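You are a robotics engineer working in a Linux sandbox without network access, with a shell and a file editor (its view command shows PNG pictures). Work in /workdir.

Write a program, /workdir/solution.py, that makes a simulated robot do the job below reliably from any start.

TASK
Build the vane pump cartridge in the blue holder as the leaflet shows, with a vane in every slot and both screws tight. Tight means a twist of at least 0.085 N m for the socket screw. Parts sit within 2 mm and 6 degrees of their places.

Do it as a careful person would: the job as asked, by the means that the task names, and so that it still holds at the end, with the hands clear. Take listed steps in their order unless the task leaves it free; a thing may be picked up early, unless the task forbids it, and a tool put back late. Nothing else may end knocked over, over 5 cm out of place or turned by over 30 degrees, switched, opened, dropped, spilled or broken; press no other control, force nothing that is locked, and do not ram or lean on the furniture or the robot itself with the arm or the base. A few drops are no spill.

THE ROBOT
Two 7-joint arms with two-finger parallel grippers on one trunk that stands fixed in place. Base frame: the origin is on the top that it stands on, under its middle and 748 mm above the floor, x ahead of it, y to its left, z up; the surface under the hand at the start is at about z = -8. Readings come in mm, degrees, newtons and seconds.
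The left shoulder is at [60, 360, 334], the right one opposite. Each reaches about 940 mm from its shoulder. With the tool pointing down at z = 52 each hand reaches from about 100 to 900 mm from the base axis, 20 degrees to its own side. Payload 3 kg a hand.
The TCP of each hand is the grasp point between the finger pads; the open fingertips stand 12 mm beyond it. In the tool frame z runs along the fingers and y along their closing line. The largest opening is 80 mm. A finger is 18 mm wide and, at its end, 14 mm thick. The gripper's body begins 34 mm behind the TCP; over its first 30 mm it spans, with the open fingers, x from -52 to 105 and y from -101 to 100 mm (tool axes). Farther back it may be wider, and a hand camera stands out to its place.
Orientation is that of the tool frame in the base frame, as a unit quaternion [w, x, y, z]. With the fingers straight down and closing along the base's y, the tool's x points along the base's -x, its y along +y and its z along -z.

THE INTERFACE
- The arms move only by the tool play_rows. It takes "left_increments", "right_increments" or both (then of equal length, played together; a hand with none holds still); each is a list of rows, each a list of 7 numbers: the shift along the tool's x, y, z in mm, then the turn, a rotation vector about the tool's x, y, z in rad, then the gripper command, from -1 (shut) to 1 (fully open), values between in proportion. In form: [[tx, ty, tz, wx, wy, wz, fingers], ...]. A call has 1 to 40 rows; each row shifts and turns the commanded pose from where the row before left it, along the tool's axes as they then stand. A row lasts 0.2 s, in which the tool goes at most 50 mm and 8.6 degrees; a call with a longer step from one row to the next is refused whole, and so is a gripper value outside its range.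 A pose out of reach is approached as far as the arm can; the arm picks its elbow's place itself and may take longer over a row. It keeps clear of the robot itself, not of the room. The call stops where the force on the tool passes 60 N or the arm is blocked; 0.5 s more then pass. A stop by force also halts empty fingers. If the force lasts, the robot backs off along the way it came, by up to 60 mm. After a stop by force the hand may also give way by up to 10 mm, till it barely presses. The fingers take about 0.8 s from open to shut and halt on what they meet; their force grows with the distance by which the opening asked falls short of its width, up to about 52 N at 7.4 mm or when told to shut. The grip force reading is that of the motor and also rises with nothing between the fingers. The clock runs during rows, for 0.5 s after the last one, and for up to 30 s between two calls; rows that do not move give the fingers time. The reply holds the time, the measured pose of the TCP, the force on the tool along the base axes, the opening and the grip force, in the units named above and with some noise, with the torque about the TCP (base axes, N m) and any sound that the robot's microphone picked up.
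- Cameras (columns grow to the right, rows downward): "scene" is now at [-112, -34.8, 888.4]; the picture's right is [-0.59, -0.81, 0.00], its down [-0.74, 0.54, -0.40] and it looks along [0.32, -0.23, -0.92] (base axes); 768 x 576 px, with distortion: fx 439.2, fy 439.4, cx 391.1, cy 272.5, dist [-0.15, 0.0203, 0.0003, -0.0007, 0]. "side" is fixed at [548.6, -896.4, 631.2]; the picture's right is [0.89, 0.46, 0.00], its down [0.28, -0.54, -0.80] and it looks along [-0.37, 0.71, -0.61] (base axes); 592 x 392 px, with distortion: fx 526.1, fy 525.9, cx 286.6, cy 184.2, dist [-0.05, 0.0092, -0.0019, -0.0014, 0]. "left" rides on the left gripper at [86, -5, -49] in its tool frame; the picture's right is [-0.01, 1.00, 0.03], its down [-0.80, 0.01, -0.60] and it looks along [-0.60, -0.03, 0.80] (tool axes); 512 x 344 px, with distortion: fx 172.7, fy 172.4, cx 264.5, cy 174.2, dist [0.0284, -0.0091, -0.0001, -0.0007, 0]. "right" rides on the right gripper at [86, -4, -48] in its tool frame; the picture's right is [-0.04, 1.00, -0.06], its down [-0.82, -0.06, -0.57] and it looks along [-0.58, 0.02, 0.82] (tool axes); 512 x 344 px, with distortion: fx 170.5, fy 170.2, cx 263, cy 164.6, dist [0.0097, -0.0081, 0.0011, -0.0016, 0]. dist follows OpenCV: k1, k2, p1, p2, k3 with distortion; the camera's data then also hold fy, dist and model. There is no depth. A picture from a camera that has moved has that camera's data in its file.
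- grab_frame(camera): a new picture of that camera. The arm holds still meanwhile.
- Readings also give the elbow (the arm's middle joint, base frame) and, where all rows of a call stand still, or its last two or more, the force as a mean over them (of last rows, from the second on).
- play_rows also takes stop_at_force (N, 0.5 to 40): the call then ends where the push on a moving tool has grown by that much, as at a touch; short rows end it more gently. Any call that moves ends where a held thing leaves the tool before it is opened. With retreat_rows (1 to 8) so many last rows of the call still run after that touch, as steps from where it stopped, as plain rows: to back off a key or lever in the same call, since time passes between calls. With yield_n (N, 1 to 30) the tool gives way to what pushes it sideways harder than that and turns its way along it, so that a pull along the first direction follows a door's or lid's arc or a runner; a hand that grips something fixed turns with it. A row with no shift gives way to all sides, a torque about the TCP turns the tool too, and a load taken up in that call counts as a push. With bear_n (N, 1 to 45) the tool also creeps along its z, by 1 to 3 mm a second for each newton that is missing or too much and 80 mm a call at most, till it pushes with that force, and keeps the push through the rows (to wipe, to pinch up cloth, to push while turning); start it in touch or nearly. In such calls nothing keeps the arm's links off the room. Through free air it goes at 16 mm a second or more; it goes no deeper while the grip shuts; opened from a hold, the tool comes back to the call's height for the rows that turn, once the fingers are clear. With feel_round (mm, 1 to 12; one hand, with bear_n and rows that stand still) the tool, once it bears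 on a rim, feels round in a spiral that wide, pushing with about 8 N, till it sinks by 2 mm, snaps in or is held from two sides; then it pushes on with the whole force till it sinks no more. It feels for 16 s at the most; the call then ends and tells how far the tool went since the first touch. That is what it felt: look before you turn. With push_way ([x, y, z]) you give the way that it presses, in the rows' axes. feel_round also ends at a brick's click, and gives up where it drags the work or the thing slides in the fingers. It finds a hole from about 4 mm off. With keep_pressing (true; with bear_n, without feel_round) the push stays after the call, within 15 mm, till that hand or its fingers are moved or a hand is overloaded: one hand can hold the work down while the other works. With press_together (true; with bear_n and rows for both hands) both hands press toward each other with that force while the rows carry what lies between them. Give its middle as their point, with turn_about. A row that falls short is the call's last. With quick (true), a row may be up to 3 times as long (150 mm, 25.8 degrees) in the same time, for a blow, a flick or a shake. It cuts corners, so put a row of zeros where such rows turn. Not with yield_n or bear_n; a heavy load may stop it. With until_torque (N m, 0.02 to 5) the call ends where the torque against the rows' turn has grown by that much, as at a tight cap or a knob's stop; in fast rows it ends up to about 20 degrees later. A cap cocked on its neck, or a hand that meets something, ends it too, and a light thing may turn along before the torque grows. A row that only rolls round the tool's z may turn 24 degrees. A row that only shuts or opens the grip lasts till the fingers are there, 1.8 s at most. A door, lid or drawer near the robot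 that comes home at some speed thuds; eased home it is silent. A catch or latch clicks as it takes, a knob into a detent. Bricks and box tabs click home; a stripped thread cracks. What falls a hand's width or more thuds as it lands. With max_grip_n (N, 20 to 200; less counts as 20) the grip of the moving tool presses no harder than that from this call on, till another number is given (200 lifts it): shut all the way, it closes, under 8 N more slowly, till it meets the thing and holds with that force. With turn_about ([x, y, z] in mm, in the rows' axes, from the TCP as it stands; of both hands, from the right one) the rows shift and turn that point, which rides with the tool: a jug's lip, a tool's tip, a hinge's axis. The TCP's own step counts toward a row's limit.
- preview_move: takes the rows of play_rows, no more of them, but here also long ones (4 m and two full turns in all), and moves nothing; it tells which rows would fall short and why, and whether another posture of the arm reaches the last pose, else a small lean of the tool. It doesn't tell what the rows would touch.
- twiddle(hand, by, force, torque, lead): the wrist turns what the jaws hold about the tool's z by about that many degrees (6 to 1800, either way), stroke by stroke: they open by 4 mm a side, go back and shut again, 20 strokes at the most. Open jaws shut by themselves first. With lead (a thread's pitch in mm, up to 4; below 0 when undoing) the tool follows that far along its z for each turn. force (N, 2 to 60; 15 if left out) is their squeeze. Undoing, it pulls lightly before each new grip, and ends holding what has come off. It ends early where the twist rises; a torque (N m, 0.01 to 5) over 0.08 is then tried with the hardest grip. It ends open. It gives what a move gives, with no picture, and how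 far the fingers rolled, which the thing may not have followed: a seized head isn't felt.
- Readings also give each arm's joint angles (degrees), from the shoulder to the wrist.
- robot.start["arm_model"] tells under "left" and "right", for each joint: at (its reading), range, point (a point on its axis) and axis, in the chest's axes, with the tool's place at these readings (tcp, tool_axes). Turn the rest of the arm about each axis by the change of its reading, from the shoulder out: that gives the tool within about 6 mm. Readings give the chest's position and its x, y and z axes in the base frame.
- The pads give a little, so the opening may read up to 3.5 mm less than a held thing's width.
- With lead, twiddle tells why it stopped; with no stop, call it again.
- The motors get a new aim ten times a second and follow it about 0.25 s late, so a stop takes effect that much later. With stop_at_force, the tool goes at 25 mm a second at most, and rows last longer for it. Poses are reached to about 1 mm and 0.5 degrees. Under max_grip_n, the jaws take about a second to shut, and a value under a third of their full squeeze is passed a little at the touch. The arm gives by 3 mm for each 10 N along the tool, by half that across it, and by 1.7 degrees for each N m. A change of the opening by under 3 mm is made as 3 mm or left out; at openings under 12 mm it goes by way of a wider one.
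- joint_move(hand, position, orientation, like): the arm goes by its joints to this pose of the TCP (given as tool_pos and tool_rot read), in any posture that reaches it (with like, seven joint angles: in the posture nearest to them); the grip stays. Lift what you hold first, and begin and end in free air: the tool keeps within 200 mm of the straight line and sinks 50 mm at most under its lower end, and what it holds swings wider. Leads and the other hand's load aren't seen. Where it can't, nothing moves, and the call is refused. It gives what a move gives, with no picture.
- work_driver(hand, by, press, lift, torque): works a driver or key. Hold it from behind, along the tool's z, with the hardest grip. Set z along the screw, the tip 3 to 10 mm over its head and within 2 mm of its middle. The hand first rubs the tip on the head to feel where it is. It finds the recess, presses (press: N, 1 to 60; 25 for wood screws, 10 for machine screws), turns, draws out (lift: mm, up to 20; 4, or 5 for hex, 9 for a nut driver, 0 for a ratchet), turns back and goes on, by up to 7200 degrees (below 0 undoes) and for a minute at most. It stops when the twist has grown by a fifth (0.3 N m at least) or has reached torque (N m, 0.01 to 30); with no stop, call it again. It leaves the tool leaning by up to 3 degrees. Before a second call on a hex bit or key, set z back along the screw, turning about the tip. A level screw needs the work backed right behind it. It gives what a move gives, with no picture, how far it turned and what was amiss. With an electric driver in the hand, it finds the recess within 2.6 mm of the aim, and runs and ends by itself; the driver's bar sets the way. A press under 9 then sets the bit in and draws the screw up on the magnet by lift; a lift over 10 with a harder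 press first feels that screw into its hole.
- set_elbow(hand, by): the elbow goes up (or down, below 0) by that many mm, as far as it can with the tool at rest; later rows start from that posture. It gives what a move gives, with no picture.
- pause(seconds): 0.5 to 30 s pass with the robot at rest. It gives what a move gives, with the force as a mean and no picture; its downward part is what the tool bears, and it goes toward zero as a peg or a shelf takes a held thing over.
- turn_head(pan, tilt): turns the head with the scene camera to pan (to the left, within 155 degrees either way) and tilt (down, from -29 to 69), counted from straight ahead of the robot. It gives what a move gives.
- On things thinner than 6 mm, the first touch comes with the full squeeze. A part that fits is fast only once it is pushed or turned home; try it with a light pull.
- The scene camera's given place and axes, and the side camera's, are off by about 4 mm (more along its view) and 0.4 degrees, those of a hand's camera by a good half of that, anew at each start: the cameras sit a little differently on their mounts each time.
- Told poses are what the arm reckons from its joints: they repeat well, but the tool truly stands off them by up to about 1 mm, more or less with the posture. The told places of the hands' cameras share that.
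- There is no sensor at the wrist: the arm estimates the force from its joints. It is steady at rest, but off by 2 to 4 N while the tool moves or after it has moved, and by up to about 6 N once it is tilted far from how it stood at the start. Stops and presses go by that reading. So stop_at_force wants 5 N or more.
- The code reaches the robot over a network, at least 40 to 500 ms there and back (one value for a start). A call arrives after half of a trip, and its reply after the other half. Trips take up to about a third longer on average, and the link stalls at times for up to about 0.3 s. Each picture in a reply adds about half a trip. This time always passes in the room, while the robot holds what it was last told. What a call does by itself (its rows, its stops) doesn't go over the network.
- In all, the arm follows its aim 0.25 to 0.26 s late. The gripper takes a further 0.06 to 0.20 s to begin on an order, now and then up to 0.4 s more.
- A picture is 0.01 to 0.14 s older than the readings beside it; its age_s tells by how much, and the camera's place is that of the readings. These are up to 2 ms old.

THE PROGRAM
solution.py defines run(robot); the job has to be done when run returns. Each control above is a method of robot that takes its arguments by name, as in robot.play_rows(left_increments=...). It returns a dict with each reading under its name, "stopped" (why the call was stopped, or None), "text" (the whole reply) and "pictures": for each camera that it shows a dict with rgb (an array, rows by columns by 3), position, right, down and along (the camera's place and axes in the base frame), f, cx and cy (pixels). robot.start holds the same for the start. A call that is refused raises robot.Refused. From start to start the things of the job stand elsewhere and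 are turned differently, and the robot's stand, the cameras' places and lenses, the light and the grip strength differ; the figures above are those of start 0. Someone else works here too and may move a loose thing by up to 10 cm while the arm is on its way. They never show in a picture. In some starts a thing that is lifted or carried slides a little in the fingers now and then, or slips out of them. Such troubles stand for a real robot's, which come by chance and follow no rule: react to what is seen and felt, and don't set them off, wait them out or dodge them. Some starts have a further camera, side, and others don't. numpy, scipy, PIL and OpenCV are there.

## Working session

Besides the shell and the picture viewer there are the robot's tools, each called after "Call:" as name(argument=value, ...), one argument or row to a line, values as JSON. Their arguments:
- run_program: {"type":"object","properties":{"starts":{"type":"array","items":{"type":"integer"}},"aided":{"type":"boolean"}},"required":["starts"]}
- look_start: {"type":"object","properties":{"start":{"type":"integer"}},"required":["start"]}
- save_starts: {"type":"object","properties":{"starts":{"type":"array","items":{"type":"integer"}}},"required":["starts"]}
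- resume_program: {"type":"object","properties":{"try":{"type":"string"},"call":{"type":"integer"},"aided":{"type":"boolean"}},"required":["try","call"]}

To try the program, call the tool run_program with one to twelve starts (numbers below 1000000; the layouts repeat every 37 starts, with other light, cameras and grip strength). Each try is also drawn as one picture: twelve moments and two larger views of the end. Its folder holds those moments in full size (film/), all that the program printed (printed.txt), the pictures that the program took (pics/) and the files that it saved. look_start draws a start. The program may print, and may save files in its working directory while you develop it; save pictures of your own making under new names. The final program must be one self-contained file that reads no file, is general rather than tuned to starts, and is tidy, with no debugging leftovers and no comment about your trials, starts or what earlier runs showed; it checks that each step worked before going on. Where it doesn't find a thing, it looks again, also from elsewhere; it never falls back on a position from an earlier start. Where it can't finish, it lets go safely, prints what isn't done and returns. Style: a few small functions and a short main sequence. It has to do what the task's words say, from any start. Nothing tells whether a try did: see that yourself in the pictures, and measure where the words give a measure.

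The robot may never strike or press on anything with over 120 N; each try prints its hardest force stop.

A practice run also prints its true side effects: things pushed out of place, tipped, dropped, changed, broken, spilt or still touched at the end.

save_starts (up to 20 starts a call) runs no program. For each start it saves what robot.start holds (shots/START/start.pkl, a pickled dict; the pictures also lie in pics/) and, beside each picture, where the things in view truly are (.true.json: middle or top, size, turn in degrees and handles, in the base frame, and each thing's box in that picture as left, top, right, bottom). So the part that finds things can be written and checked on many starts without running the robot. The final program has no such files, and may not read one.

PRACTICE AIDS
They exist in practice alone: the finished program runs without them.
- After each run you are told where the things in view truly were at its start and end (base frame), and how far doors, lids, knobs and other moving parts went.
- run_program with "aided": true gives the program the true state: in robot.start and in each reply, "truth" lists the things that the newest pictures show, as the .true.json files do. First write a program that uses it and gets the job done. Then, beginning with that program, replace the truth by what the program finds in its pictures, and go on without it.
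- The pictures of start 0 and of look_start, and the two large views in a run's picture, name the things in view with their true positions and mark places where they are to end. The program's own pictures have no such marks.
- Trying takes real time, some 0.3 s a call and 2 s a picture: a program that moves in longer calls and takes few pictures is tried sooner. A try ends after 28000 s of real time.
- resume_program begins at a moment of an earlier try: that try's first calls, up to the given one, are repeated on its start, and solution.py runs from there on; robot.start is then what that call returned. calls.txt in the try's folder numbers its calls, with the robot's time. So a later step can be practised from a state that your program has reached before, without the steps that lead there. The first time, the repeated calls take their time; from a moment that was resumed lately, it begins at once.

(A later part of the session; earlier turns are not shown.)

```bash
cd /workdir && cat src/b_arm.py
```

```text
# ---------------------------------------------------------------- arms

TOOL = frame(pitch=180)  # the tool frame of the interface, in the hand's frame
WRIST = frame(z=207)
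ROOM = 12  # how much wider than a part the fingers open


class Arm:
    """One arm with its hand and camera. With the wrist flipped, it reaches in close to its own base."""

    def __init__(self, robot, name):
        self.robot, self.name = robot, name
        self.side = 1 if name == "right" else -1
        self.shoulder = np.add(robot.start["arm_model"][name]["point"][1], robot.start["chest position"])
        self.ready = frame(380, -300, 400) if name == "right" else frame(250, 90, 400)
        self.opening, self.flipped, self.parked = 80.0, False, False
        self.load, self.hold = None, 0.0
        self.correction = np.eye(4)
        self.note(robot.start)
        self.mount = inverse(self.pose) @ View(robot.start["pictures"][name]).camera

    def note(self, reply):
        """Takes the readings from a reply, and sees that the load is still held."""
        self.pose = frame(*reply[self.name + "_tool_pos"])
        self.pose[:3, :3] = Rotation.from_quat(np.roll(reply[self.name + "_tool_rot"], -1)).as_matrix() @ TOOL[:3, :3]
        self.width, self.force, self.joints, self.elbow = (
            reply[f"{self.name}_{key}"] for key in ("width", "force", "joint angles", "elbow"))
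        if self.load and (self.width < 0.5 * self.hold or "left the tool" in str(reply.get("stopped"))):
            thing, self.load = self.load, None
            thing.lose()
            raise Slipped(f"the {thing.kind} slipped out of the fingers")
        return reply

    def rows(self, path, step, turn):
        rows, here = [], self.pose
        for goal in path:
            change = inverse(here @ TOOL) @ goal @ TOOL
            shift, twist = change[:3, 3], Rotation.from_matrix(change[:3, :3]).as_rotvec()
            count = int(max(length(shift) / step, np.degrees(length(twist)) / turn)) + 1
            rows += [[*Rotation.from_rotvec(-twist * i / count).apply(shift / count), *(twist / count),
                      min(self.opening / 40 - 1, 1)] for i in range(count)]
            here = goal
        return np.array(rows).tolist()

    def reaches(self, path):
        rows = self.rows(path[::-1 - len(path) // 36][::-1], 1000, 90)
        return "every row is in reach" in self.robot.preview_move(**{self.name + "_increments": rows})["text"]

    def move(self, *path, step=35.0, **options):
        """Goes through the poses. Tells whether it got through without a stop."""
        rows = self.rows(path, step, 8.4)
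        for first in range(0, len(rows), 40):
            reply = self.note(self.robot.play_rows(**{self.name + "_increments": rows[first:first + 40]}, **options))
            if reply["stopped"]:
                return False
        return True

    def touch(self, pose, force=8):
        """Goes slowly toward a pose. Tells whether it met something."""
        return not self.move(pose, step=3, stop_at_force=force)

    def settle(self, pose, within, below=0.0):
        """Nudges the hand till the point so far below its TCP stands right. The joints stick, so it takes tries."""
        for _ in range(6):
            miss = carry(pose - self.pose, [0, 0, -below])
            if length(miss[:2]) < within and abs(miss[2]) < max(within, 0.8) or length(self.force) > 14:
                return
            self.move(frame(*0.8 * miss) @ self.pose)
            within *= 1.15
        if length(miss) > within + 3:
            raise OutOfReach(f"the {self.name} hand falls short of {pose[:3, 3].round()}")

    def set_fingers(self, opening):
        self.opening = opening
        self.move(*[self.pose] * 3)

    def grasp(self, thing, width):
        self.set_fingers(0)
        if not (1 < self.width < width + 5 if thing.lost_at else max(1, width - 2.3) < self.width < width + 1.1):
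            found = self.width
            self.set_fingers(max(found, width) + ROOM)
            raise Missing(f"the fingers closed to {found} mm on the {thing.kind}")
        seat = inverse(self.pose) @ thing.pose
        seat[1, 3] = 0
        self.load, self.hold = thing, self.width
        thing.parent, thing.seat, thing.lost_at, thing.misses = self, seat, None, []

    def release(self):
        self.load = None
        self.set_fingers(self.hold + ROOM - 1)

    def look(self):
        view = View(self.robot.grab_frame(camera=self.name)["pictures"][self.name])
        view.hand, view.width = view.camera @ inverse(self.mount), self.width
        view.camera = view.camera @ self.correction
        return view

    def links(self):
        """Points round the upper arm and round the forearm."""
        ball = 140 * unit([corner for corner in product((-1, 0, 1), repeat=3) if any(corner)])
        return [np.vstack([ball + self.elbow, ball + end]) for end in (self.shoulder, (self.pose @ WRIST)[:3, 3])]

    def bearing(self, pose, flipped):
        """A pose as seen from the shoulder: azimuth, radius, height, the hand's roll, pitch and lean."""
        x, y, z, yaw, pitch, lean = numbers(frame(*-self.shoulder[:2]) @ pose)
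        azimuth, middle = np.degrees(np.arctan2(y, x)), 180 if flipped else 55
        return np.array([azimuth, np.hypot(x, y), z, wrap(self.side * (yaw - azimuth) - middle), pitch, lean])

    def here(self):
        """The hand's own bearing. The last joint tells which way round it has rolled."""
        bearing, roll = self.bearing(self.pose, self.flipped), -50 - self.joints[6]
        bearing[3] = roll + wrap(bearing[3] - roll)
        return bearing

    def at(self, azimuth, radius, z, roll, pitch=0.0, lean=0.0):
        yaw = azimuth + self.side * (roll + (180 if self.flipped else 55))
        return frame(*(self.shoulder[:2] + polar(radius, azimuth)), z, yaw, pitch, lean)

    def slack(self, pose, flipped):
        """How far a pose lies within the arm's reach, in mm or degrees."""
        azimuth, radius, z, roll = self.bearing(pose @ WRIST, flipped)[:4]
        span = np.hypot(radius + (60 if flipped else -80), z - self.shoulder[2])
        flipped_room = min(572 - z - 0.86 * radius, 4000 * (pose[2, 2] - 0.98)) if flipped else np.inf
        off_mast = length(polar(min(radius, 360), min(self.side * azimuth, 108)) - [-120, 360]) - 70
        return min(span - 200, 712 - span, 135 - abs(roll), 150 - abs(azimuth), flipped_room, off_mast)

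    def path(self, corners):
        """The poses of a path that goes round the shoulder from bearing to bearing."""
        path = []
        for a, b in zip(corners, corners[1:]):
            azimuth, radius, z, roll, pitch, lean = b - a
            way = length([np.radians(azimuth) * max(a[1], b[1]), radius, z])
            count = int(np.ceil(max(way / 33, length([azimuth + self.side * roll, pitch, lean]) / 7.8) - 0.02))
            path += [self.at(*(a + (b - a) * (i + 1) / count)) for i in range(count)]
        return path

    def take_posture(self, pose, like):
        orientation = np.roll(Rotation.from_matrix((pose @ TOOL)[:3, :3]).as_quat(), 1)
        self.note(self.robot.joint_move(hand=self.name, position=pose[:3, 3].tolist(),
                                        orientation=orientation.tolist(), like=like))

    def flip_poses(self):
        return [self.at(-100, *rest) for rest in
                ([(210, 130, -110), (240, 110, -90), (230, 150, -90), (200, 110, -70), (220, 130, -50)] if self.flipped
                 else [(340, 200, 35), (330, 150, 35), (400, 200, 35), (360, 150, 0), (360, 220, 70)])]

    def flip(self):
        """Flips the wrist over, beside the robot. The hand has to be empty and to stand at a flip pose."""
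        self.flipped = not self.flipped
        for pose in self.flip_poses():
            with suppress(self.robot.Refused):
                return self.take_posture(pose, [-112, 0, 0, 158, -145, -20, 55] if self.flipped
                                         else [-100, -20, 0, 165, 0, 40, -90])
        self.flipped = not self.flipped
        raise Trouble("the wrist does not flip")

    def twisted(self):
        """Whether the elbow has swung far out, as it does over many moves."""
        return abs(self.joints[2]) > 35 or abs(self.joints[0] - self.bearing(self.pose, False)[0] * self.side) > 60

    def lift_elbow(self):
        shoulder, twist = np.sin(np.radians(self.joints[1:3]))
        if abs(shoulder * twist) > 0.25 and not self.flipped:
            self.note(self.robot.set_elbow(hand=self.name, by=200))

    def unwind(self):
        """Turns the shoulder back. The hand has to stand at its ready pose."""
        with suppress(self.robot.Refused):
            self.take_posture(self.ready, [10, -45, 0, 146, 0, 77, 10] if self.side > 0
                              else [55, -42, 0, 146, 0, 76, 55])

    def park(self):
        """Lifts the hand out of the way of the other arm and of the scene camera."""
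        over = [at_height(self.ready, 620)] if self.side < 0 else []
        self.move(at_height(self.pose, max(400, self.pose[2, 3])), *over, frame(330, -330 * self.side, 620), step=48)
        self.parked = True

    def unpark(self):
        self.move(at_height(self.ready, 620), self.ready, step=48)
        self.parked = False
```

```bash
cd /workdir && cat src/c_bench.py
```

```text
# ---------------------------------------------------------------- the bench

def patch(width, depth, z, spacing=10):
    """Points all over a level oblong."""
    return np.array([(x, y, z) for x in np.linspace(-width / 2, width / 2, int(width / spacing) + 2)
                     for y in np.linspace(-depth / 2, depth / 2, int(depth / spacing) + 2)])


def drum(radius, *heights):
    return np.array([(x, y, z) for z in heights for x, y in circle(radius)[::2 if radius < 40 else 4]])


SHAPES = {name: np.vstack(parts) for name, parts in {
    "holder": [patch(124, 96, 12), drum(38, 17), drum(32, 17), drum(5.5, 28, 42, 56), drum(3, 23) + [0, 29.4, 0],
               *[drum(6, 17) + [x, y, 0] for x, y in oblong(104, 76)[:4]]],
    "vane block": [patch(140, 66, 14)], "pin block": [patch(186, 50, 27)],
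    "port plate": [drum(30, 0, 14), drum(20, 14)], "pressure plate": [drum(30, 0, 12), drum(12, 26)],
    "cam ring": [drum(30, 0, 24), drum(22, 24)], "rotor": [drum(18.5, 0, 24), drum(9, 24)],
    "vane": [patch(10, 3, z) for z in np.linspace(0, 23.5, 6)], "dowel": [drum(2.5, *np.linspace(0, 46, 10))],
    "screw": [drum(2.2, *range(0, 45, 5)), drum(5, 45, 51)],
    "key": [drum(2.5, *range(0, 66, 5)), *[patch(72, 17, z) for z in (67, 75, 84)]],
}.items()}

# The ways in which a part may come to lie after a fall. stand: the part's own frame in the frame of the fallen one.
# grip: where it is held so that the other hand can take it from its top.
Fall = namedtuple("Fall", "part stand grip")
FALLS = {"flat vane": Fall("vane", frame(-11.75, 0, 1.5, 90, 0, 90), frame(-10, 0, 12)),
         "vane on edge": Fall("vane", frame(-11.75, 0, 5, 0, 90), frame(-10, 0, 12)),
         "lying dowel": Fall("dowel", frame(-23, 0, 2.5, 90, 0, 90), frame(-10, 0, 12)),
         "lying screw": Fall("screw", frame(-25.5, 0, 3, 90, 0, 87.5), frame(-8, 0, 12)),
         "lying key": Fall("key", frame(-42, 0, 2.5, 90, 0, 86), frame(2, 0, 12)),
         "upturned port plate": Fall("port plate", frame(z=14, roll=180), frame(z=19)),
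         "upturned cam ring": Fall("cam ring", frame(z=24, roll=180), frame(z=22)),
         "upturned pressure plate": Fall("pressure plate", frame(z=26, roll=180), frame(z=28))}
SHAPES |= {kind: carry(fall.stand, SHAPES[fall.part]) for kind, fall in FALLS.items()}

MAST = np.vstack([drum(55, 20, 55), patch(190, 70, 95) - [25, 0, 0], patch(190, 70, 110) - [25, 0, 0],
                  *[patch(44, 44, z, 30) - [0.23 * (z - 105), 0, 0] for z in range(110, 500, 25)]])
HAND = np.vstack([patch(18, 60, 0), *[patch(106, 200, z, 30) for z in (40, 90, 140)]])
ARM_BASE = np.vstack([patch(250, 205, 0, 30) - [22, 0, 0], drum(99, *range(20, 300, 40)), drum(125, 330)])


class Thing:
    """Something on the bench. Its seat is its pose on its parent (a thing or an arm), or on the table.

    A part too slender to stand by itself has a store: the seats of the block that it comes in. A part that is not
    square lies or is held askew, and has to be put aside before it can be put in. A pose is always level; the lean
    tells how a part truly lies in it.
    """

    def __init__(self, kind, seat, store=None):
        self.kind, self.seat, self.store, self.parent = kind, seat, store, store and store.parent
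        self.square, self.lean, self.lost_at, self.misses, self.misfits = True, frame(), None, [], 0

    def lose(self):
        """Notes that the part has to be searched for round its last pose."""
        self.seat, self.parent = upright(self.pose), None
        self.lost_at = tuple(self.seat[:2, 3])

    @property
    def part(self):
        return FALLS[self.kind].part if self.kind in FALLS else self.kind

    @property
    def held(self):
        return isinstance(self.parent, Arm)

    @property
    def pose(self):
        return self.parent.pose @ self.seat if self.parent else self.seat

    @property
    def lying(self):
        return bool(self.store) and self.kind in FALLS

    @property
    def shape(self):
        return carry(self.lean, SHAPES[self.kind])

    @property
    def points(self):
        return carry(self.pose, self.shape)


def hand_boxes(opening, other_opening, load=None):
    """Boxes round one half of a hand that moves between two openings, and round its load: lowest, highest x, y, z."""
    near, far = sorted((opening / 2, other_opening / 2))
    boxes = [[-9, near, -12, 9, far + 14, 10], [-11, near, 10, 11, far + 25, 34], [-32, -1, 34, 32, 104, 135],
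             [30, -1, 42, 53, 18, 88], [-120, -1, 42, -30, 22, 105], [-48, -1, 135, 48, 48, 265]]
    if load:
        points = carry(load.seat, load.shape)
        boxes.append([*points.min(0), *points.max(0)])
    return np.array(boxes)[:, None]


def box_corners(boxes):
    return np.array([corner for box in boxes for corner in product(*box.reshape(2, 3).T)])


HAND_BODY = box_corners(hand_boxes(0, 0)[2:])


def clearance(pose, boxes, points):
    """The least gap between the hand and the points."""
    local = carry(inverse(pose), points)
    local[:, 1] = abs(local[:, 1])
    local = local[(local[:, 1] < 135) & (abs(local[:, 0] + 33) < 117) & (local[:, 2] > boxes[..., 2].min() - 30)]
    return np.maximum(boxes[..., :3] - local, local - boxes[..., 3:]).max(-1).min(initial=30)


class Bench:
    """The robot and what it knows of the things before it."""

    def __init__(self, robot):
        self.robot = robot
        self.left, self.right = Arm(robot, "left"), Arm(robot, "right")
        self.bases = [ARM_BASE + arm.shoulder * [1, 1, 0] for arm in (self.left, self.right)]
        self.things, self.dead_ends = {}, []
        self.leaflet_foot, self.leaflet = None, np.zeros((0, 3))
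        self.table, self.scene_error = -5.0, np.zeros(3)
        self.first_view, self.first_poses = None, {}

    def other(self, arm):
        return self.left if arm is self.right else self.right

    def obstacles(self, *without):
        things = [thing.points for thing in self.things.values() if thing not in without and not thing.lost_at]
        return np.vstack([self.leaflet, MAST, *self.bases, *things])

    def bar(self, arm, pose):
        self.dead_ends.append(((arm, arm.flipped), pose))

    def barred(self, arm, flipped, pose):
        """Whether the arm has failed to get to this very pose, or thrice to get its wrist there."""
        ends = [end for posture, end in self.dead_ends if posture == (arm, flipped)
                and distance(pose @ WRIST, end @ WRIST) < 25]
        return len(ends) > 2 or any(length((pose - end)[:3, :3]) < 0.5 for end in ends)

    def gap(self, pose, boxes, points):
        """The least gap between the hand and the points, or between its body and the table."""
        return min(clearance(pose, boxes, points), (HAND_BODY @ pose[2, :3]).min() + pose[2, 3] - self.table)

    def strain(self, arm, flipped, poses, boxes, points):
        """How near the limits of reach and the obstacles these poses lie; infinite if beyond."""
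        slack = min(arm.slack(pose, flipped) for pose in poses)
        if slack < -12 or any(self.barred(arm, flipped, pose) for pose in poses):
            return np.inf
        gap = min(self.gap(pose, boxes, points) for pose in poses)
        return 6 * np.exp(-slack / 20) + 6 * np.exp(-gap / 4) if gap > 0 else np.inf

    def routes(self, arm, goal):
        """Paths to the goal that keep off the obstacles: over them if it can be, else by ever better detours."""
        points = np.vstack([self.obstacles(arm.load), carry(self.other(arm).pose, HAND)])
        boxes = hand_boxes(arm.width, arm.width if arm.load else arm.opening, arm.load)

        def room(pose):
            return self.gap(pose, boxes, points), arm.slack(pose, arm.flipped)

        start, end = arm.here(), arm.bearing(goal, arm.flipped)
        best, least, refused, chance = None, np.inf, 0, np.random.default_rng(0)
        for trial in range(600):
            corners = np.array([start, start, (start + end) / 2, end, end])
            corners[1:4, 2] = max(start[2], end[2]) + 20 * (trial % 8)
            if trial >= 8:
                corners = corners if least == np.inf or trial % 4 == 0 else best.copy()
                corners[1:4] += chance.normal(size=(3, 6)) * [12, 50, 35, 25, 8, 0] * (chance.random((3, 6)) < 0.35)
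                corners[:, 2] = np.maximum(corners[:, 2], min(start[2], end[2]))
            path = arm.path(corners) + [goal]
            gain = np.outer(range(len(path) + 1), [1, 1 + refused / 2]) - 3
            enough = np.array([18, 6 * refused - 7]) - trial / 42
            wanted = np.minimum(np.minimum(room(arm.pose) + gain[1:], room(goal) + gain[-2::-1]), enough)
            lack = np.maximum(wanted - [room(pose) for pose in path], 0).sum()
            if lack + len(path) < least:
                best, least = corners, lack + len(path)
            if not lack:
                yield path
                least, refused = np.inf, refused + 1

    def route(self, arm, goal, *beyond):
        """A path to the goal from which the arm can go on through further poses, if there is one."""
        return next((path for path in islice(self.routes(arm, goal), 12) if arm.reaches([*path, *beyond])), None)

    def travel(self, arm, goal, *beyond):
        """Goes round the obstacles to a pose in free air, or notes a dead end."""
        path = self.route(arm, goal, *beyond)
        if not path:
            self.bar(arm, [goal, *beyond][-1])
            raise OutOfReach(f"the {arm.name} hand finds no way to {goal[:3, 3].round()}")
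        if not arm.move(*path) or distance(goal, arm.pose) > 15:
            raise Missing(f"the {arm.name} hand was stopped on its way to {goal[:3, 3].round()}")
        arm.lift_elbow()
        arm.settle(goal, 4)

    def set_wrist(self, arm, flipped):
        if arm.flipped != flipped:
            self.travel(arm, arm.flip_poses()[0])
            arm.flip()

    def put_away(self, arm):
        if not arm.parked:
            self.set_wrist(arm, False)
            self.travel(arm, arm.ready)
            if arm.twisted():
                arm.unwind()
            arm.park()

    def engage(self, arm, flipped):
        """Makes this arm, in this posture, the one at work."""
        self.put_away(self.other(arm))
        if abs(arm.joints[2]) > 60 and not arm.flipped and not arm.load:
            self.put_away(arm)
        if arm.parked:
            arm.unpark()
        self.set_wrist(arm, flipped)

    def postures(self):
        """Each arm and posture, with the cost of changing to it."""
        return [(arm, flipped, 0.8 * arm.parked + 0.8 * (arm.flipped != flipped) + 6 * flipped)
                for arm, flipped in ((self.left, False), (self.right, False), (self.right, True))]

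    def look_at(self, arm, above):
        """Takes a picture from near a pose, with the camera as nearly over the TCP's place as there is room."""
        boxes = hand_boxes(arm.width, arm.width if arm.load else arm.opening, arm.load)
        points = self.obstacles(arm.load)
        ahead = upright(above)[:3, 0]
        shift = min((0, 12, 24, 35, 46),
                    key=lambda x: self.strain(arm, arm.flipped, [frame(*x * ahead) @ above], boxes, points) - x / 12)
        self.travel(arm, frame(*shift * ahead) @ above)
        return arm.look()
```

```bash
cd /workdir && cat src/d_find.py
```

```text
# ---------------------------------------------------------------- finding things

SURE = {"holder": 0.33, "vane block": 0.52, "pin block": 0.52, "port plate": 0.52, "pressure plate": 0.52,
        "cam ring": 0.42, "rotor": 0.42}  # the score from which a thing counts as found in an overview


def overviews(bench):
    """Pictures of the table from ever more places: first by the head, then by the right hand."""
    for arm in (bench.left, bench.right):
        bench.put_away(arm)
    for pan in (0, -35, 35):
        bench.robot.turn_head(pan=pan, tilt=69)
        view = View(bench.robot.grab_frame(camera="scene")["pictures"]["scene"])
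        view.camera[:3, 3] += bench.scene_error
        view.links = bench.left.links() + bench.right.links()
        bench.first_view = bench.first_view or view
        yield view
    if len(bench.leaflet):
        bench.engage(bench.right, False)
        for azimuth, roll in ((-90, 35), (-20, 35), (58, -20), (62, 65)):
            bench.travel(bench.right, bench.right.at(azimuth, 350, 340, roll))
            yield bench.right.look()


def survey(bench, names, thorough=False):
    """Finds roughly where the named things stand on the table. Looks on till it is sure of them all."""
    things, scores = bench.things, dict.fromkeys(names, 0.0)

    def allowed(grid):
        x, y, _ = np.moveaxis(carry(inverse(bench.leaflet_foot), grid), -1, 0)
        free = (y < 0) | (abs(x) > 210 + y / 4)
        if name.endswith("block"):
            free &= length(grid - things["holder"].pose[:3, 3], axis=-1) < 420
        for other in ON_TABLE:
            if other != name and scores.get(other, 1) > SURE[other] and not things[other].lost_at:
                outside = abs(carry(inverse(things[other].pose), grid)) > abs(SHAPES[other]).max(0) + 5
                free &= outside[..., :2].any(-1)
        return free

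    for view in overviews(bench):
        if not len(bench.leaflet):
            bench.leaflet_foot, bench.leaflet = find_leaflet(view, bench.table)
        for name in names * bool(len(bench.leaflet)):
            score, pose = sweep([view], name, frame(250, -60, bench.table), 460, 2, allowed=allowed)
            if score > scores[name] and (scores[name] < SURE[name] or thorough):
                scores[name] = score
                things.setdefault(name, Thing(name, pose)).seat = right_way_round([view], name, pose)
        print('survey', {name[:5]: (round(float(scores[name]), 2), *numbers(things[name].seat)[[0, 1, 3]].astype(int).tolist()) for name in names if name in things})  # DEV
        if all(scores[name] > SURE[name] for name in names) and not thorough:
            return
    if not all(scores.values()):
        raise Trouble("the things on the table were not found")


def stock(things):
    """Adds the parts that stand in the two blocks."""
    vanes = Target(things["vane block"], turns([frame(x, y, 5, 90) for x, y in VANE_SEATS], 180), (34, 9, 0))
    pins = Target(things["pin block"], turns([frame(x, 0, 5, 90) for x in PIN_SEATS.values()], 30), (40, 22, 0))
    for i, seat in enumerate(vanes.seats[::2]):
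        things[f"vane {i + 1}"] = Thing("vane", seat, vanes)
    for name, seat in zip(PIN_SEATS, pins.seats[::12]):
        things[name] = Thing(name.split()[0], seat, pins)


def find_everything(bench):
    for arm in (bench.right, bench.left):
        arm.park()
    if bench.right.twisted():
        bench.engage(bench.right, False)
    survey(bench, ON_TABLE)
    stock(bench.things)


def locate(view, name, guess):
    """Finds a thing closely, near a guess. Gives its pose and its support."""
    score, pose = sweep([view], name, guess, 25, 1.0, 14 if name.endswith("block") else 180)
    pose, support = fit([view], EDGES[name], pose, reaches=(5, 3, 2, 1.5))
    print(' locate', name, round(score, 2), round(support, 2), 'moved', numbers(inverse(guess) @ pose)[:4])  # DEV
    return pose if name.endswith("block") else right_way_round([view], name, pose), support


def refresh(view, thing):
    """Corrects the pose of a thing that is known closely. Gives its support."""
    pose, support = fit([view], EDGES[thing.kind], thing.pose, reaches=(4, 2, 1.5))
    print(' mark', thing.kind, round(support, 2), numbers(inverse(thing.pose) @ pose)[[0, 1, 3]])  # DEV
    if support > 0.35:
        thing.seat = inverse(thing.parent.pose) @ pose if thing.parent else pose
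    return support


def aim(bench, arm, above, thing):
    """Corrects a thing's pose by a picture from near a pose and, if in doubt, one from higher up. Gives the first."""
    view = bench.look_at(arm, above)
    if thing.parent or thing.kind == "holder":
        for mark in dict.fromkeys([bench.things["holder"], thing]):
            refresh(view, mark)
        return view
    pose, support = locate(view, thing.kind, thing.pose)
    if support < 0.5:
        wider = bench.look_at(arm, raised(above, 50))
        pose, support = max((pose, support), locate(wider, thing.kind, thing.pose), key=lambda find: find[1])
        pose = fit([view, wider], EDGES[thing.kind], pose)[0]
    if support < 0.42:
        raise Missing(f"the {thing.kind} is not where it was")
    thing.seat = pose
    return view


def which_plate(view, pose):
    """Tells the two plates apart by the height of the bore's rim."""
    flat, hubbed = (match_edges(view, view.camera, outline(circle(7), DARK, z), pose, 1.5)[3].mean() for z in (13, 25))
    print(' bore', round(flat, 2), round(hubbed, 2))  # DEV
    return "port plate" if flat > hubbed else "pressure plate"


def calibrate(bench, arm):
    """Finds how a hand's camera truly sits, and the table's height, from pictures of the pads and the holder."""
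    holder, points = bench.things["holder"], bench.obstacles()
    centre = holder.pose[:3, 3].copy()
    choices = [[frame(*centre, yaw) @ frame(x, 0, z, 0, pitch) for x, z in ((45, 160), (20, 86), (65, 86))]
               for yaw in range(0, 360, 15) for pitch in (0, 8, 16)]
    poses = min(choices, key=lambda poses: bench.strain(arm, False, poses, hand_boxes(0, 80), points) - 80 * poses[0][2, 2])
    bench.engage(arm, False)
    views = []
    for pose, arm.opening in zip(poses, (0, 40, 80)):
        bench.travel(arm, pose)
        arm.set_fingers(arm.opening)
        views.append(arm.look())
    guess = sweep(views[:1], "holder", holder.pose, 35, 2.5, 14)[1]

    def sights(values):
        return [(view, view.camera @ frame(*values[4:]), *sight) for view in views for sight in
                ((EDGES["holder"], guess @ frame(*values[:4])), (pad_edges(view.width), view.hand @ PAD_FACE))]

    values, support = adjust(sights, [0.01] * 7 + [2] * 3, (14, 10, 6, 3, 1.5))
    arm.correction, views[2].camera = frame(*values[4:]), views[2].camera @ frame(*values[4:])
    holder.seat = right_way_round(views[2:], "holder", guess @ frame(*values[:4]))
    print('calib', arm.name, numbers(poses[0])[4], numbers(holder.seat)[:4], values[4:], round(support, 2))  # DEV
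    if support < 0.4:
        raise Trouble(f"the {arm.name} camera does not see the holder clearly")
    shift = holder.seat[:3, 3] - centre
    bench.table = holder.seat[2, 3]
    bench.scene_error += shift
    bench.leaflet += shift
    for thing in bench.things.values():
        if not thing.parent and thing is not holder:
            thing.seat = frame(*shift) @ thing.seat


# ---------------------------------------------------------------- finding a fallen part

Find = namedtuple("Find", "rating kind parent seat")


def look_round(bench, centre, height):
    """Pictures of a place from up to four sides. Corrects the poses of the known things in them."""
    def room(pose):
        eye = pose @ arm.mount
        return min([110] + [distance(eye, other @ arm.mount) for other in chosen]) - 0.7 * length(eye[:2, 3] - centre)

    points, boxes = bench.obstacles(), hand_boxes(80, 80)
    stands = [frame(*centre, bench.table, yaw) @ frame(x, y, height + z) for yaw in range(0, 360, 30)
              for x, y, z in ((30, 0, 0), (5, 0, 0), (5, 0, 60), (-50, 0, 0), (10, 70, 0), (10, -70, 0))]
    choices = [(arm, flipped, change, [pose for pose in stands if bench.strain(arm, flipped, [pose], boxes, points) < 3])
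               for arm, flipped, change in bench.postures()]
    arm, flipped, _, stands = max(choices, key=lambda choice: len(choice[3]) - 8 * choice[2])
    bench.engage(arm, flipped)
    arm.opening, chosen, views = 80, [], []
    for _ in stands[:4]:
        chosen.append(max(stands, key=room))
    for pose in sorted(chosen, key=lambda pose: arm.bearing(pose, flipped)[3]):
        with suppress(OutOfReach):
            bench.travel(arm, pose)
            views.append(arm.look())
    for thing in bench.things.values():
        if views and not thing.parent and not thing.lost_at and length(thing.seat[:2, 3] - centre) < 280:
            score, pose = sweep(views, thing.kind, thing.seat, 25, 1.5, 180 if thing.kind in HANDLING else 14)
            if score > 0.35:
                thing.seat = fit(views, EDGES[thing.kind], pose)[0]
    return views


def blank_known(bench, views, level, rise):
    """Blanks out the robot, the leaflet and whatever else is known to rise so far above a level."""
    tops = [thing.points[thing.points[:, 2] > level + rise] for thing in bench.things.values() if not thing.lost_at]
    tops += [points[points[:, 2] < top] for points in (MAST, *bench.bases) for top in (58, 120)]
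    bodies = [np.vstack([top, top * [1, 1, 0] + [0, 0, level]]) for top in tops]
    bodies.append(bench.leaflet[bench.leaflet[:, 2] < 110])
    finger = box_corners(hand_boxes(80, 80)[:2])
    for view in views:
        view.blank_out([*bodies, carry(view.hand, finger), carry(view.hand, finger * [1, -1, 1])])


def spot(bench, views, kinds, centre, half):
    """The likely places of a fallen part, on the table and on top of other things, the best first."""
    def allowed(grid):
        fresh = np.all([length(grid[..., :2] - hit[:2, 3], axis=-1) > 20 for hit in hits], axis=0)
        return fresh & (level == bench.table or tops.query(grid[..., :2], distance_upper_bound=21)[0] < 20)

    points, finds = bench.obstacles(), []
    for level in bench.table + np.array([0, 13, 27, 51, 62] if len(views) > 1 else []):
        tops = spatial.KDTree(points[abs(points[:, 2] - level) < 5.5, :2])
        for kind in kinds:
            blank_known(bench, views, level, 6 if "vane" in kind else np.median(EDGES[kind][:, 5]) + 2)
            hits = []
            for _ in range(2):
                score, pose = sweep(views, kind, frame(*centre, level), half, 1.25, allowed=allowed)
                if score < 0.15:
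                    break
                hits.append(pose)
                pose = fit(views, EDGES[kind], pose, range(5 if kind.startswith("lying") else 6), (6, 4, 2, 1.5))[0]
                rating = score + evidence(views, EDGES[kind], pose) - 1.2 * (1 - pose[2, 2])
                finds.append(Find(rating, kind, None, right_way_round(views, kind, pose)))
    if kinds[0] in ROUNDS and len(views) > 1 and all(find.rating < 0.9 for find in finds):
        blank_known(bench, views, bench.table, 20)
        score, pose = find_wheel(views, kinds[0], [*centre, bench.table], half)
        finds.append(Find(2.5 * (score - 0.3), kinds[0], None, pose))
    known = [thing.pose for thing in bench.things.values() if not thing.lost_at]
    finds = [find for find in finds if all(distance(find.seat, pose) > 12 for pose in known)]
    finds.sort(key=lambda find: -find.rating)
    print(' spot', *[(round(float(f.rating), 2), f.kind, *(numbers(f.seat) - [0, 0, bench.table, 0, 0, 0]).round().astype(int).tolist()) for f in finds[:3]])  # DEV
    return finds


def news(bench):
    """Compares the table with how it looked at first. Gives a function that tells how new it looks at points."""
    first, view = bench.first_view, next(overviews(bench))
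    bodies = view.links + first.links
    for name, (kind, pose) in bench.first_poses.items():
        thing = bench.things[name]
        if thing.lost_at or distance(pose, thing.pose) > 10:
            bodies += [carry(pose, SHAPES[kind]), thing.points][:1 if thing.lost_at else 2]
    view.blank_out(bodies)
    far = carry(view.camera, 1e6 * np.c_[oblong(0.8, 0.8)[:4], np.ones(4)])
    head_turn = cv2.getPerspectiveTransform(*np.float32([first.project(far), view.project(far)]))
    before = cv2.warpPerspective(first.layers[0], head_turn, view.mask.shape[::-1])
    change = ndimage.gaussian_filter(np.log((view.layers[0] + 0.15) / (before + 0.15)), 1)
    specks = abs(change - ndimage.median_filter(change, 17)) * ndimage.minimum_filter(view.mask, 3)
    return lambda points: sample(ndimage.maximum_filter(specks, 3), view.project(points))


def leads(bench, thing, kinds, newness):
    """Where a fallen part may lie: where the table looks new, then what a hand's camera sees in a wider round."""
    grid = np.moveaxis(np.mgrid[-500:500:2, -500:500:2, :1], 0, -1)[:, :, 0] + [*thing.lost_at, bench.table + 4]
    scores = ndimage.gaussian_filter(newness(grid), 1) / (1 + length(grid[..., :2] - thing.lost_at, axis=-1) / 150)
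    peaks = (scores == ndimage.maximum_filter(scores, 25)) & (newness(grid) > 0.12)
    print(' leads', *[(*place[:2].astype(int).tolist(), round(float(newness(place[None])[0]), 2)) for place in grid[peaks][np.argsort(-scores[peaks])[:5]]])  # DEV
    yield from grid[peaks][np.argsort(-scores[peaks])[:4], :2]
    for centre in np.vstack([[0, 0], polar(200, np.arange(0, 360, 60))]) + thing.lost_at:
        hints = spot(bench, look_round(bench, centre, 115), kinds, centre, 180)
        yield from (hint.seat[:2, 3] for hint in hints[:3] if hint.rating > 0.7)


def likely_seats(bench, thing, target):
    """The seats into which a slender part may have fallen. It hardly shows there, so they are rated by nearness."""
    def finds(target, reach, proud):
        return [Find(1.2 - length(seat_pose(target, seat)[:2, 3] - thing.lost_at) / reach, thing.part, target.parent,
                     raised(seat, proud)) for seat in free_seats(bench, thing, target)]

    if not thing.store:
        return []
    return finds(thing.store, 80, 0) + (finds(target, 30, 0 if thing.part == "vane" else 9) if target else [])


def search(bench, thing, finds):
    """Looks closely at one likely place of a fallen part after the other. Gives the best find."""
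    def trust(find):
        pose = seat_pose(find, find.seat)
        new = np.percentile(newness(carry(pose, SHAPES[find.kind])), 70)
        return find.rating + min(0.8, 2 * new) - 0.25 * sum(distance(pose, miss) < 25 for miss in thing.misses)

    kinds = [kind for kind in EDGES if kind == thing.part or kind in FALLS and FALLS[kind].part == thing.part]
    newness, checked = news(bench), []
    for place in leads(bench, thing, kinds, newness):
        if all(length(place - other) > 20 for other in checked):
            checked.append(place)
            finds += spot(bench, look_round(bench, place, 85), kinds, place, 15 + abs(EDGES[kinds[-1]][:, 0]).max())
            if max(map(trust, finds), default=0) > max(1.05, 1.35 - 0.05 * len(checked)):
                break
    if max(map(trust, finds), default=0) < 0.8:
        raise Trouble(f"the {thing.part} has fallen and is not found")
    print(' trust', round(max(map(trust, finds)), 2))  # DEV
    return max(finds, key=trust)


def find_fallen(bench, thing, target=None):
    """Finds where and how a fallen part lies. It is no longer lost if it stands on the table or in a seat."""
    _, thing.kind, thing.parent, found = search(bench, thing, likely_seats(bench, thing, target))
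    level = found[2, 2] > np.cos(np.radians(9))
    heights = carry(found, SHAPES[thing.kind])[:, 2]
    foot = heights.mean() - SHAPES[thing.kind][:, 2].mean() if level else heights.min()
    on_table = not thing.parent and foot < bench.table + 4
    middle = carry(found, [0, 0, SHAPES[thing.kind][:, 2].max() / 2])
    thing.seat = frame(*middle[:2], bench.table if on_table else foot, numbers(found)[3])
    thing.lean = frame() if level else inverse(thing.seat) @ found
    thing.square = level and (thing.kind in FALLS or on_table or bool(thing.parent))
    if thing.square and thing.kind not in FALLS:
        thing.lost_at = None
    fallen(bench, thing)  # DEV
```

```bash
cd /workdir && sed -n 1,330p src/e_job.py
```

```text
# ---------------------------------------------------------------- moving parts

# How a part is held. height: the TCP over its foot; turn: the step between the hand's possible turns on it.
Handling = namedtuple("Handling", "height turn")
HANDLING = {"port plate": Handling(19, 15), "dowel": Handling(42, 15), "rotor": Handling(20, 15),
            "cam ring": Handling(18, 15), "vane": Handling(25, 180), "pressure plate": Handling(15, 15),
            "screw": Handling(48, 15), "key": Handling(76, 180)}
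PRESS_FIT = "dowel", "port plate"

# Where a part goes: one of the seats on a parent. Heights over the seat: where it is clear of everything, where it
# meets a rim (any number of these), and where it is let go. An arm that is unfit must not bring it there.
Target = namedtuple("Target", "parent seats heights unfit", defaults=[()])
Move = namedtuple("Move", "cost arm flipped grip seat", defaults=[None] * 4)


def turns(seats, step):
    return [seat @ frame(yaw=yaw) for seat in seats for yaw in range(0, 360, step)]


def seat_pose(target, seat):
    return target.parent.pose @ seat if target.parent else seat


def over_seat(target, seat, grip, stage=0):
    """The pose of a hand that holds a part at one of the heights over a seat."""
    return raised(seat_pose(target, seat) @ grip, target.heights[stage])


def free_seats(bench, thing, target):
    taken = [other.seat for other in bench.things.values()
             if thing.store and other.store and other is not thing and other.parent is target.parent]
    return [seat for seat in target.seats if all(distance(seat, other) > 3 for other in taken)]


def between_pads(shape, grip):
    """The points of a part that lie between the pads, in the hand's frame."""
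    points = carry(inverse(grip), shape)
    return points[(abs(points[:, 0]) < 11) & (points[:, 2] > -15)]


def grip_width(shape, grip):
    return np.ptp(between_pads(shape, grip)[:, 1])


def square_grips(kind):
    """The grips by which a part is put in or, if it has fallen over, handed over."""
    if kind in HANDLING:
        return turns([frame(z=HANDLING[kind].height)], HANDLING[kind].turn)
    return [turn @ FALLS[kind].grip for turn in turns([frame()], 15 if "upturned" in kind else PERIODS[kind])]


def laid_flat(thing):
    """The turn that lays a leaning round part down, at least so far that it settles on its face."""
    turn = frame()
    if thing.part in ROUNDS:
        turn[:3, :3] = Rotation.from_rotvec(np.cross(thing.lean[:3, 2], [0, 0, 1])).as_matrix()
        turn[2, 3] = -carry(turn, thing.shape)[:, 2].min()
    return turn


def leaning_grips(thing):
    """Grips on a round part's rim that close level and keep the hand off the table, also once it is laid flat."""
    shape, hand, flat = SHAPES[thing.kind], box_corners(hand_boxes(60, 60)), laid_flat(thing)
    top, width = shape[shape[:, 0] > 15, 2].max(), ROUNDS[thing.part][1]
    grips = [thing.lean @ frame(0, 0, top - depth + abs(pitch) / 40, yaw, pitch) @ frame(z=4.5)
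             for yaw, pitch, depth in product(range(0, 360, 10), range(-90, 91, 5), (0, width / 3))]
    return [grip for grip in grips if abs(grip[2, 1]) < 0.15
            and all(pose[2, 2] > 0.63 and carry(pose, hand)[:, 2].min() > 0.5 for pose in (grip, flat @ grip))]


def low_grips(thing):
    """Grips on a lying part, across it or along it, ever more askew, off its middle and leaning."""
    shape, chance = thing.shape, np.random.default_rng(0)
    for trial in range(1500):
        skew, along, pitch = chance.uniform(-1, 1, 3) * min(1, trial // 4 / 60)
        turn = frame(yaw=90 * trial + 20 * skew)
        span = carry(inverse(turn), shape)[:, 0]
        spot = turn @ frame((min(span) + max(span) + along * (np.ptp(span) + 12)) / 2)
        _, y, z = between_pads(shape, spot).T
        grip = spot @ frame(0, (min(y) + max(y)) / 2, min(z) + 6 * pitch ** 2, 0, 40 * pitch * abs(pitch)) @ frame(z=12)
        x, y, z = between_pads(shape, grip).T
        caught = y[(abs(x) < 5.5) & (z > -10.4)]
        if len(caught) and np.ptp(y) < min(66, np.ptp(caught) + 2.5):
            yield grip


def any_grips(thing):
    """The grips that do for putting a part aside."""
    return list(low_grips(thing)) if thing.lying else square_grips(thing.kind) if thing.store else leaning_grips(thing)


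def awkwardness(thing, grip):
    """The cost of a grip that lies off the part's middle, is shallow, leans, or closes askew on a lying part."""
    lean, skew = abs(1 - grip[2, 2]), 1 - abs(grip[:, 1] @ thing.lean[:, :2]).max()
    usual = HANDLING[thing.kind].height if thing.kind in HANDLING else FALLS[thing.kind].grip[2, 3]
    off = length(grip[:2, 3] - thing.shape.mean(0)[:2]) + max(0, (inverse(thing.lean) @ grip)[2, 3] - usual)
    return off / 6 + (30 * lean ** 0.5 + 15 * skew if thing.lying else 4 * lean)


def approach(thing, pose, grip):
    """Where the hand stands over a part, and where it grasps it."""
    return [pose @ grip @ frame(z=thing.shape[:, 2].max() + 32 - grip[2, 3]), pose @ grip]


def cheapest(moves):
    return min(moves, key=lambda move: move.cost, default=Move(np.inf))


class Planner:
    """Weighs the ways to pick up a thing and to put it down. A way that is barred costs infinitely much."""

    def __init__(self, bench, thing, *ignored):
        self.bench, self.thing, self.points, self.known = bench, thing, bench.obstacles(thing, *ignored), {}

    def cost(self, move, poses):
        """The cost of standing at these poses, the lowest last, and of looking at the work from over it."""
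        width = round(grip_width(self.thing.shape, move.grip))
        key = move.arm, move.flipped, width, (poses[-1].round(2) + 0.0).tobytes()
            floor = poses[-1][2, 3] - 9.5 if self.thing.lying else -np.inf  # the fingers may touch what it lies on
            room = hand_boxes(width, width + ROOM), self.points[self.points[:, 2] > floor]
            self.known[key] = self.bench.strain(move.arm, move.flipped, poses, *room)
            if self.known[key] < np.inf:
                self.known[key] += min(3, self.bench.strain(move.arm, move.flipped, [poses[0] @ frame(46)], *room))

    def put_down(self, move, target):
        """Completes a move with the free seat that is reached most easily."""
        def cost(seat):
            return move.cost + self.cost(move, [over_seat(target, seat, move.grip, stage) for stage in (0, -1)])

        return cheapest(move._replace(seat=seat, cost=cost(seat)) for seat in free_seats(self.bench, self.thing, target))

    def transfer(self, start, target, grips=None):
        picks = [Move(change + awkwardness(self.thing, grip), arm, flipped, grip)
                 for grip in grips or square_grips(self.thing.kind)
                 for arm, flipped, change in self.bench.postures() if arm not in target.unfit]
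        picks = [move._replace(cost=move.cost + self.cost(move, approach(self.thing, start, move.grip)))
                 for move in picks]
        best = Move(np.inf)
        for move in sorted(picks, key=lambda move: move.cost):
            if move.cost < best.cost - 0.5:
                best = cheapest([best, self.put_down(move, target)])
        return best


def free_spots(bench, thing):
    """Places on the table with room round them: near the holder, near the thing, and before either arm."""
    points, holder = bench.obstacles(thing), bench.things["holder"].pose
    spots = [frame(x, y, bench.table) for x in range(170, 471, 25) for y in range(-400, 201, 25)
             if length(holder[:2, 3] - [x, y]) < 330]
    rooms = [min(60, *length(points[:, :2] - spot[:2, 3], axis=1) - np.clip(points[:, 2] - bench.table, 0, 70))
             for spot in spots]
    best = {i for near in (holder, thing.pose, frame(300, 50), frame(260, -330))
            for i in np.argsort([0.1 * distance(spot, near) - room for spot, room in zip(spots, rooms)])[:2]}
    return Target(None, turns([spots[i] for i in best], 45), (25, 0))


def stopovers(bench, thing, target):
    """The places to put a thing aside from which it is brought to the target most easily."""
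    planner = Planner(bench, Thing(thing.kind, thing.seat, thing.store), thing)
    store = thing.kind in HANDLING and thing.store or free_spots(bench, thing)
    costs = [planner.transfer(seat_pose(store, seat), target).cost for seat in store.seats]
    return store._replace(seats=[seat for seat, cost in zip(store.seats, costs) if cost <= min(costs) + 4])


def fetch(bench, thing, target, grips=None, lift=True):
    """Picks up a thing, if a hand can bring it to the target. It first looks, till plan and picture agree."""
    for _ in range(25):
        move = Planner(bench, thing).transfer(thing.pose, target, grips)
        print('plan', thing.kind, round(float(move.cost), 1), move.cost < np.inf and (move.arm.name, move.flipped, numbers(move.grip)[[0, 1, 3, 4]].round().tolist()))  # DEV
        if move.cost == np.inf:
            return False
        bench.engage(move.arm, move.flipped)
        move.arm.opening = grip_width(thing.shape, move.grip) + ROOM
        with suppress(OutOfReach):
            if thing.lost_at or stands_as_known(bench, thing, move):
                above, grasp = approach(thing, thing.pose, move.grip)
                bench.travel(move.arm, above, grasp)
                if not grips or bench.route(move.arm, over_seat(target, move.seat, move.grip)):
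                    pick(bench, move.arm, thing, move.grip, lift)
                    return True
                bench.bar(move.arm, grasp)
    raise Missing(f"the {thing.kind} cannot be picked up")


def stands_as_known(bench, thing, move):
    before = thing.pose
    view = aim(bench, move.arm, approach(thing, before, move.grip)[0], thing.parent or thing)
    if thing.kind == "port plate" != which_plate(view, thing.pose):
        other = bench.things["pressure plate"]
        thing.seat, other.seat = other.seat, thing.seat
    return distance(before, thing.pose) < 6 and abs(numbers(inverse(before) @ thing.pose)[3]) < 6


def pick(bench, arm, thing, grip, lift):
    """Grasps a part. Beside a lying one, the fingertips first go down till they touch."""
    above, grasp = approach(thing, thing.pose, grip)
    near = above @ frame(z=-14)
    arm.move(near, near, near)
    arm.settle(near, 1.0)
    try:
        if not arm.touch(raised(grasp, -8 * thing.lying), 10) and not thing.lying:
            arm.settle(grasp, 0.8)
        elif rise(arm.pose, grasp) > (2.5 if thing.store else 5):
            raise Missing(f"the fingers met something on their way to the {thing.kind}")
        elif thing.lying:
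            thing.seat = raised(thing.seat, rise(arm.pose, grasp))
        arm.grasp(thing, grip_width(thing.shape, grip))
    except Missing:
        thing.misses.append(thing.pose)
        if thing.lost_at:
            bench.bar(arm, grasp)
        elif len(thing.misses) > 1:
            thing.lose()
        raise
    print(' held', arm.width, numbers(inverse(grip) @ inverse(thing.seat))[:4])  # DEV
    if lift:
        arm.move(raised(above, 4), step=12)


def meetings(bench, giver, grips):
    """Pairs of poses at which both hands can hold a part, the lowest first. The grips are in the giver's frame."""
    points, boxes, pitch = bench.obstacles(giver.load), hand_boxes(0, 80), 40 * grips[0][2, 2] - 45
    for z, y, x in product((110, 220, 330), (0, -70, 60, -140), (430, 370)):
        give = frame(x, y, bench.table + z - 1.6 * pitch, 90 * giver.side, pitch)
        get = max((give @ grip for grip in grips), key=lambda pose: 2 * pose[0, 0] + pose[2, 0])
        if all(clearance(pose @ frame(z=back), boxes, points) > 25 for pose in (give, get) for back in (0, 90)):
            yield give, get


def hand_over(bench, thing):
    """Rights a part that has fallen over: the other hand takes it from its top, with the fingers crosswise."""
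    giver, taker, fall = thing.parent, bench.other(thing.parent), FALLS[thing.kind]
    part = thing.seat @ fall.stand
    if part[0, 2] < -0.5:
        part = thing.seat @ frame(yaw=180) @ fall.stand
    grips = [part @ grip @ frame(z=1.5) for grip in square_grips(fall.part)]
    for give, get in meetings(bench, giver, sorted(grips, key=lambda grip: abs(grip[1, 1]))[:2]):
        print(' meet', numbers(give).round(), numbers(get).round())  # DEV
        with suppress(OutOfReach):
            bench.travel(giver, give)
            taker.parked = False
            bench.travel(taker, get @ frame(z=90), get)
            break
    else:
        raise Trouble("the hands find no place to meet")
    get, thing.square = giver.pose @ inverse(give) @ get, False
    width = grip_width(SHAPES[fall.part], square_grips(fall.part)[0])
    taker.opening = width + ROOM
    taker.move(*[get @ frame(z=30)] * 3, step=15)
    taker.settle(get @ frame(z=30), 0.8)
    try:
        if taker.touch(get, 10):
            raise Trouble(f"the {taker.name} hand met something as it reached for the {fall.part}")
        taker.settle(get, 0.5)
        taker.grasp(thing, width)
        thing.kind, thing.seat, thing.square = fall.part, upright(inverse(taker.pose) @ giver.pose @ part), True
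        print(' taken', taker.width, numbers(inverse(taker.pose) @ giver.pose @ part))  # DEV
        thing.seat[1, 3] = 0
        giver.release()
        giver.move(giver.pose @ frame(z=50), step=12)
    finally:
        taker.move(taker.pose @ frame(z=60), step=12)
    bench.put_away(giver)


def hover(arm, pose):
    """Brings the load's foot right over its hole, down to a pose or to where it touches."""
    if rise(arm.pose, pose) > 3:
        arm.touch(pose)
    arm.settle(raised(pose, max(0, rise(arm.pose, pose))), 0.3, -arm.load.seat[2, 3])


def lower(arm, home, heights):
    """Lowers the load past each rim, feeling for the way in where it catches. Tells whether it got past them all."""
    for rim, floor in zip(heights[1:-1], [*np.add(heights[2:-1], 4), heights[-1]]):
        hover(arm, raised(home, rim + 2))
        goal = raised(home, floor - 2)
        for force, radius in ((8, 3), (14, 5)):
            if arm.touch(goal, force) and rise(arm.pose, home) > rim - 1.5:
                arm.move(*[arm.pose] * 6, bear_n=10, feel_round=radius)
            print(' down', rim, numbers(inverse(home) @ arm.pose)[:4])  # DEV
            if rise(arm.pose, home) < floor + 1.5:
                break
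            goal = at_height(arm.pose, goal[2, 3])
        if rise(arm.pose, home) > max(rim - 3, floor + 1.5):
            return False
    return rise(arm.pose, home) < heights[-1] + 8


def best_seat(bench, thing, target):
    """The seat for a thing that is held, if its hand gets to one."""
    move = Planner(bench, thing).put_down(Move(0, thing.parent, thing.parent.flipped, inverse(thing.seat)), target)
    return move.seat if move.cost < np.inf else None


def mid_air(bench, thing, target):
    """Where a part that has fallen over goes first. The other hand has to be able to bring it on from there."""
    part = Thing(thing.part, thing.seat, thing.store)
    planner, grip = Planner(bench, part, thing), square_grips(part.kind)[0]
    unfit = [bench.other(arm) for arm in (bench.left, bench.right) if thing.store
             and all(planner.put_down(Move(0, arm, False, grip), goal).cost > 30 for goal in (target, thing.store))]
    return Target(None, turns([frame(300, -100, 300)], 45), (0,), unfit)


def take(bench, thing, target):
    """Gets a part upright into a hand that can bring it to the target, if need be by way of a stopover."""
    for _ in range(6):
        if thing.lost_at:
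            find_fallen(bench, thing)
        goal = mid_air(bench, thing, target) if thing.kind in FALLS else target
        if thing.square and (best_seat(bench, thing, goal) is not None if thing.held else fetch(bench, thing, goal)):
            if goal is target:
                return thing.parent
            hand_over(bench, thing)
        else:
            put_aside(bench, thing, stopovers(bench, thing, goal))
    raise Trouble(f"no hand gets a good hold of the {thing.kind}")


def put_aside(bench, thing, target):
    target = target._replace(seats=[seat @ laid_flat(thing) for seat in target.seats])
    if not thing.held and not fetch(bench, thing, target, any_grips(thing)):
        raise Missing(f"no hand can take the {thing.kind}")
    thing.square = False
    place(bench, thing, target)
```

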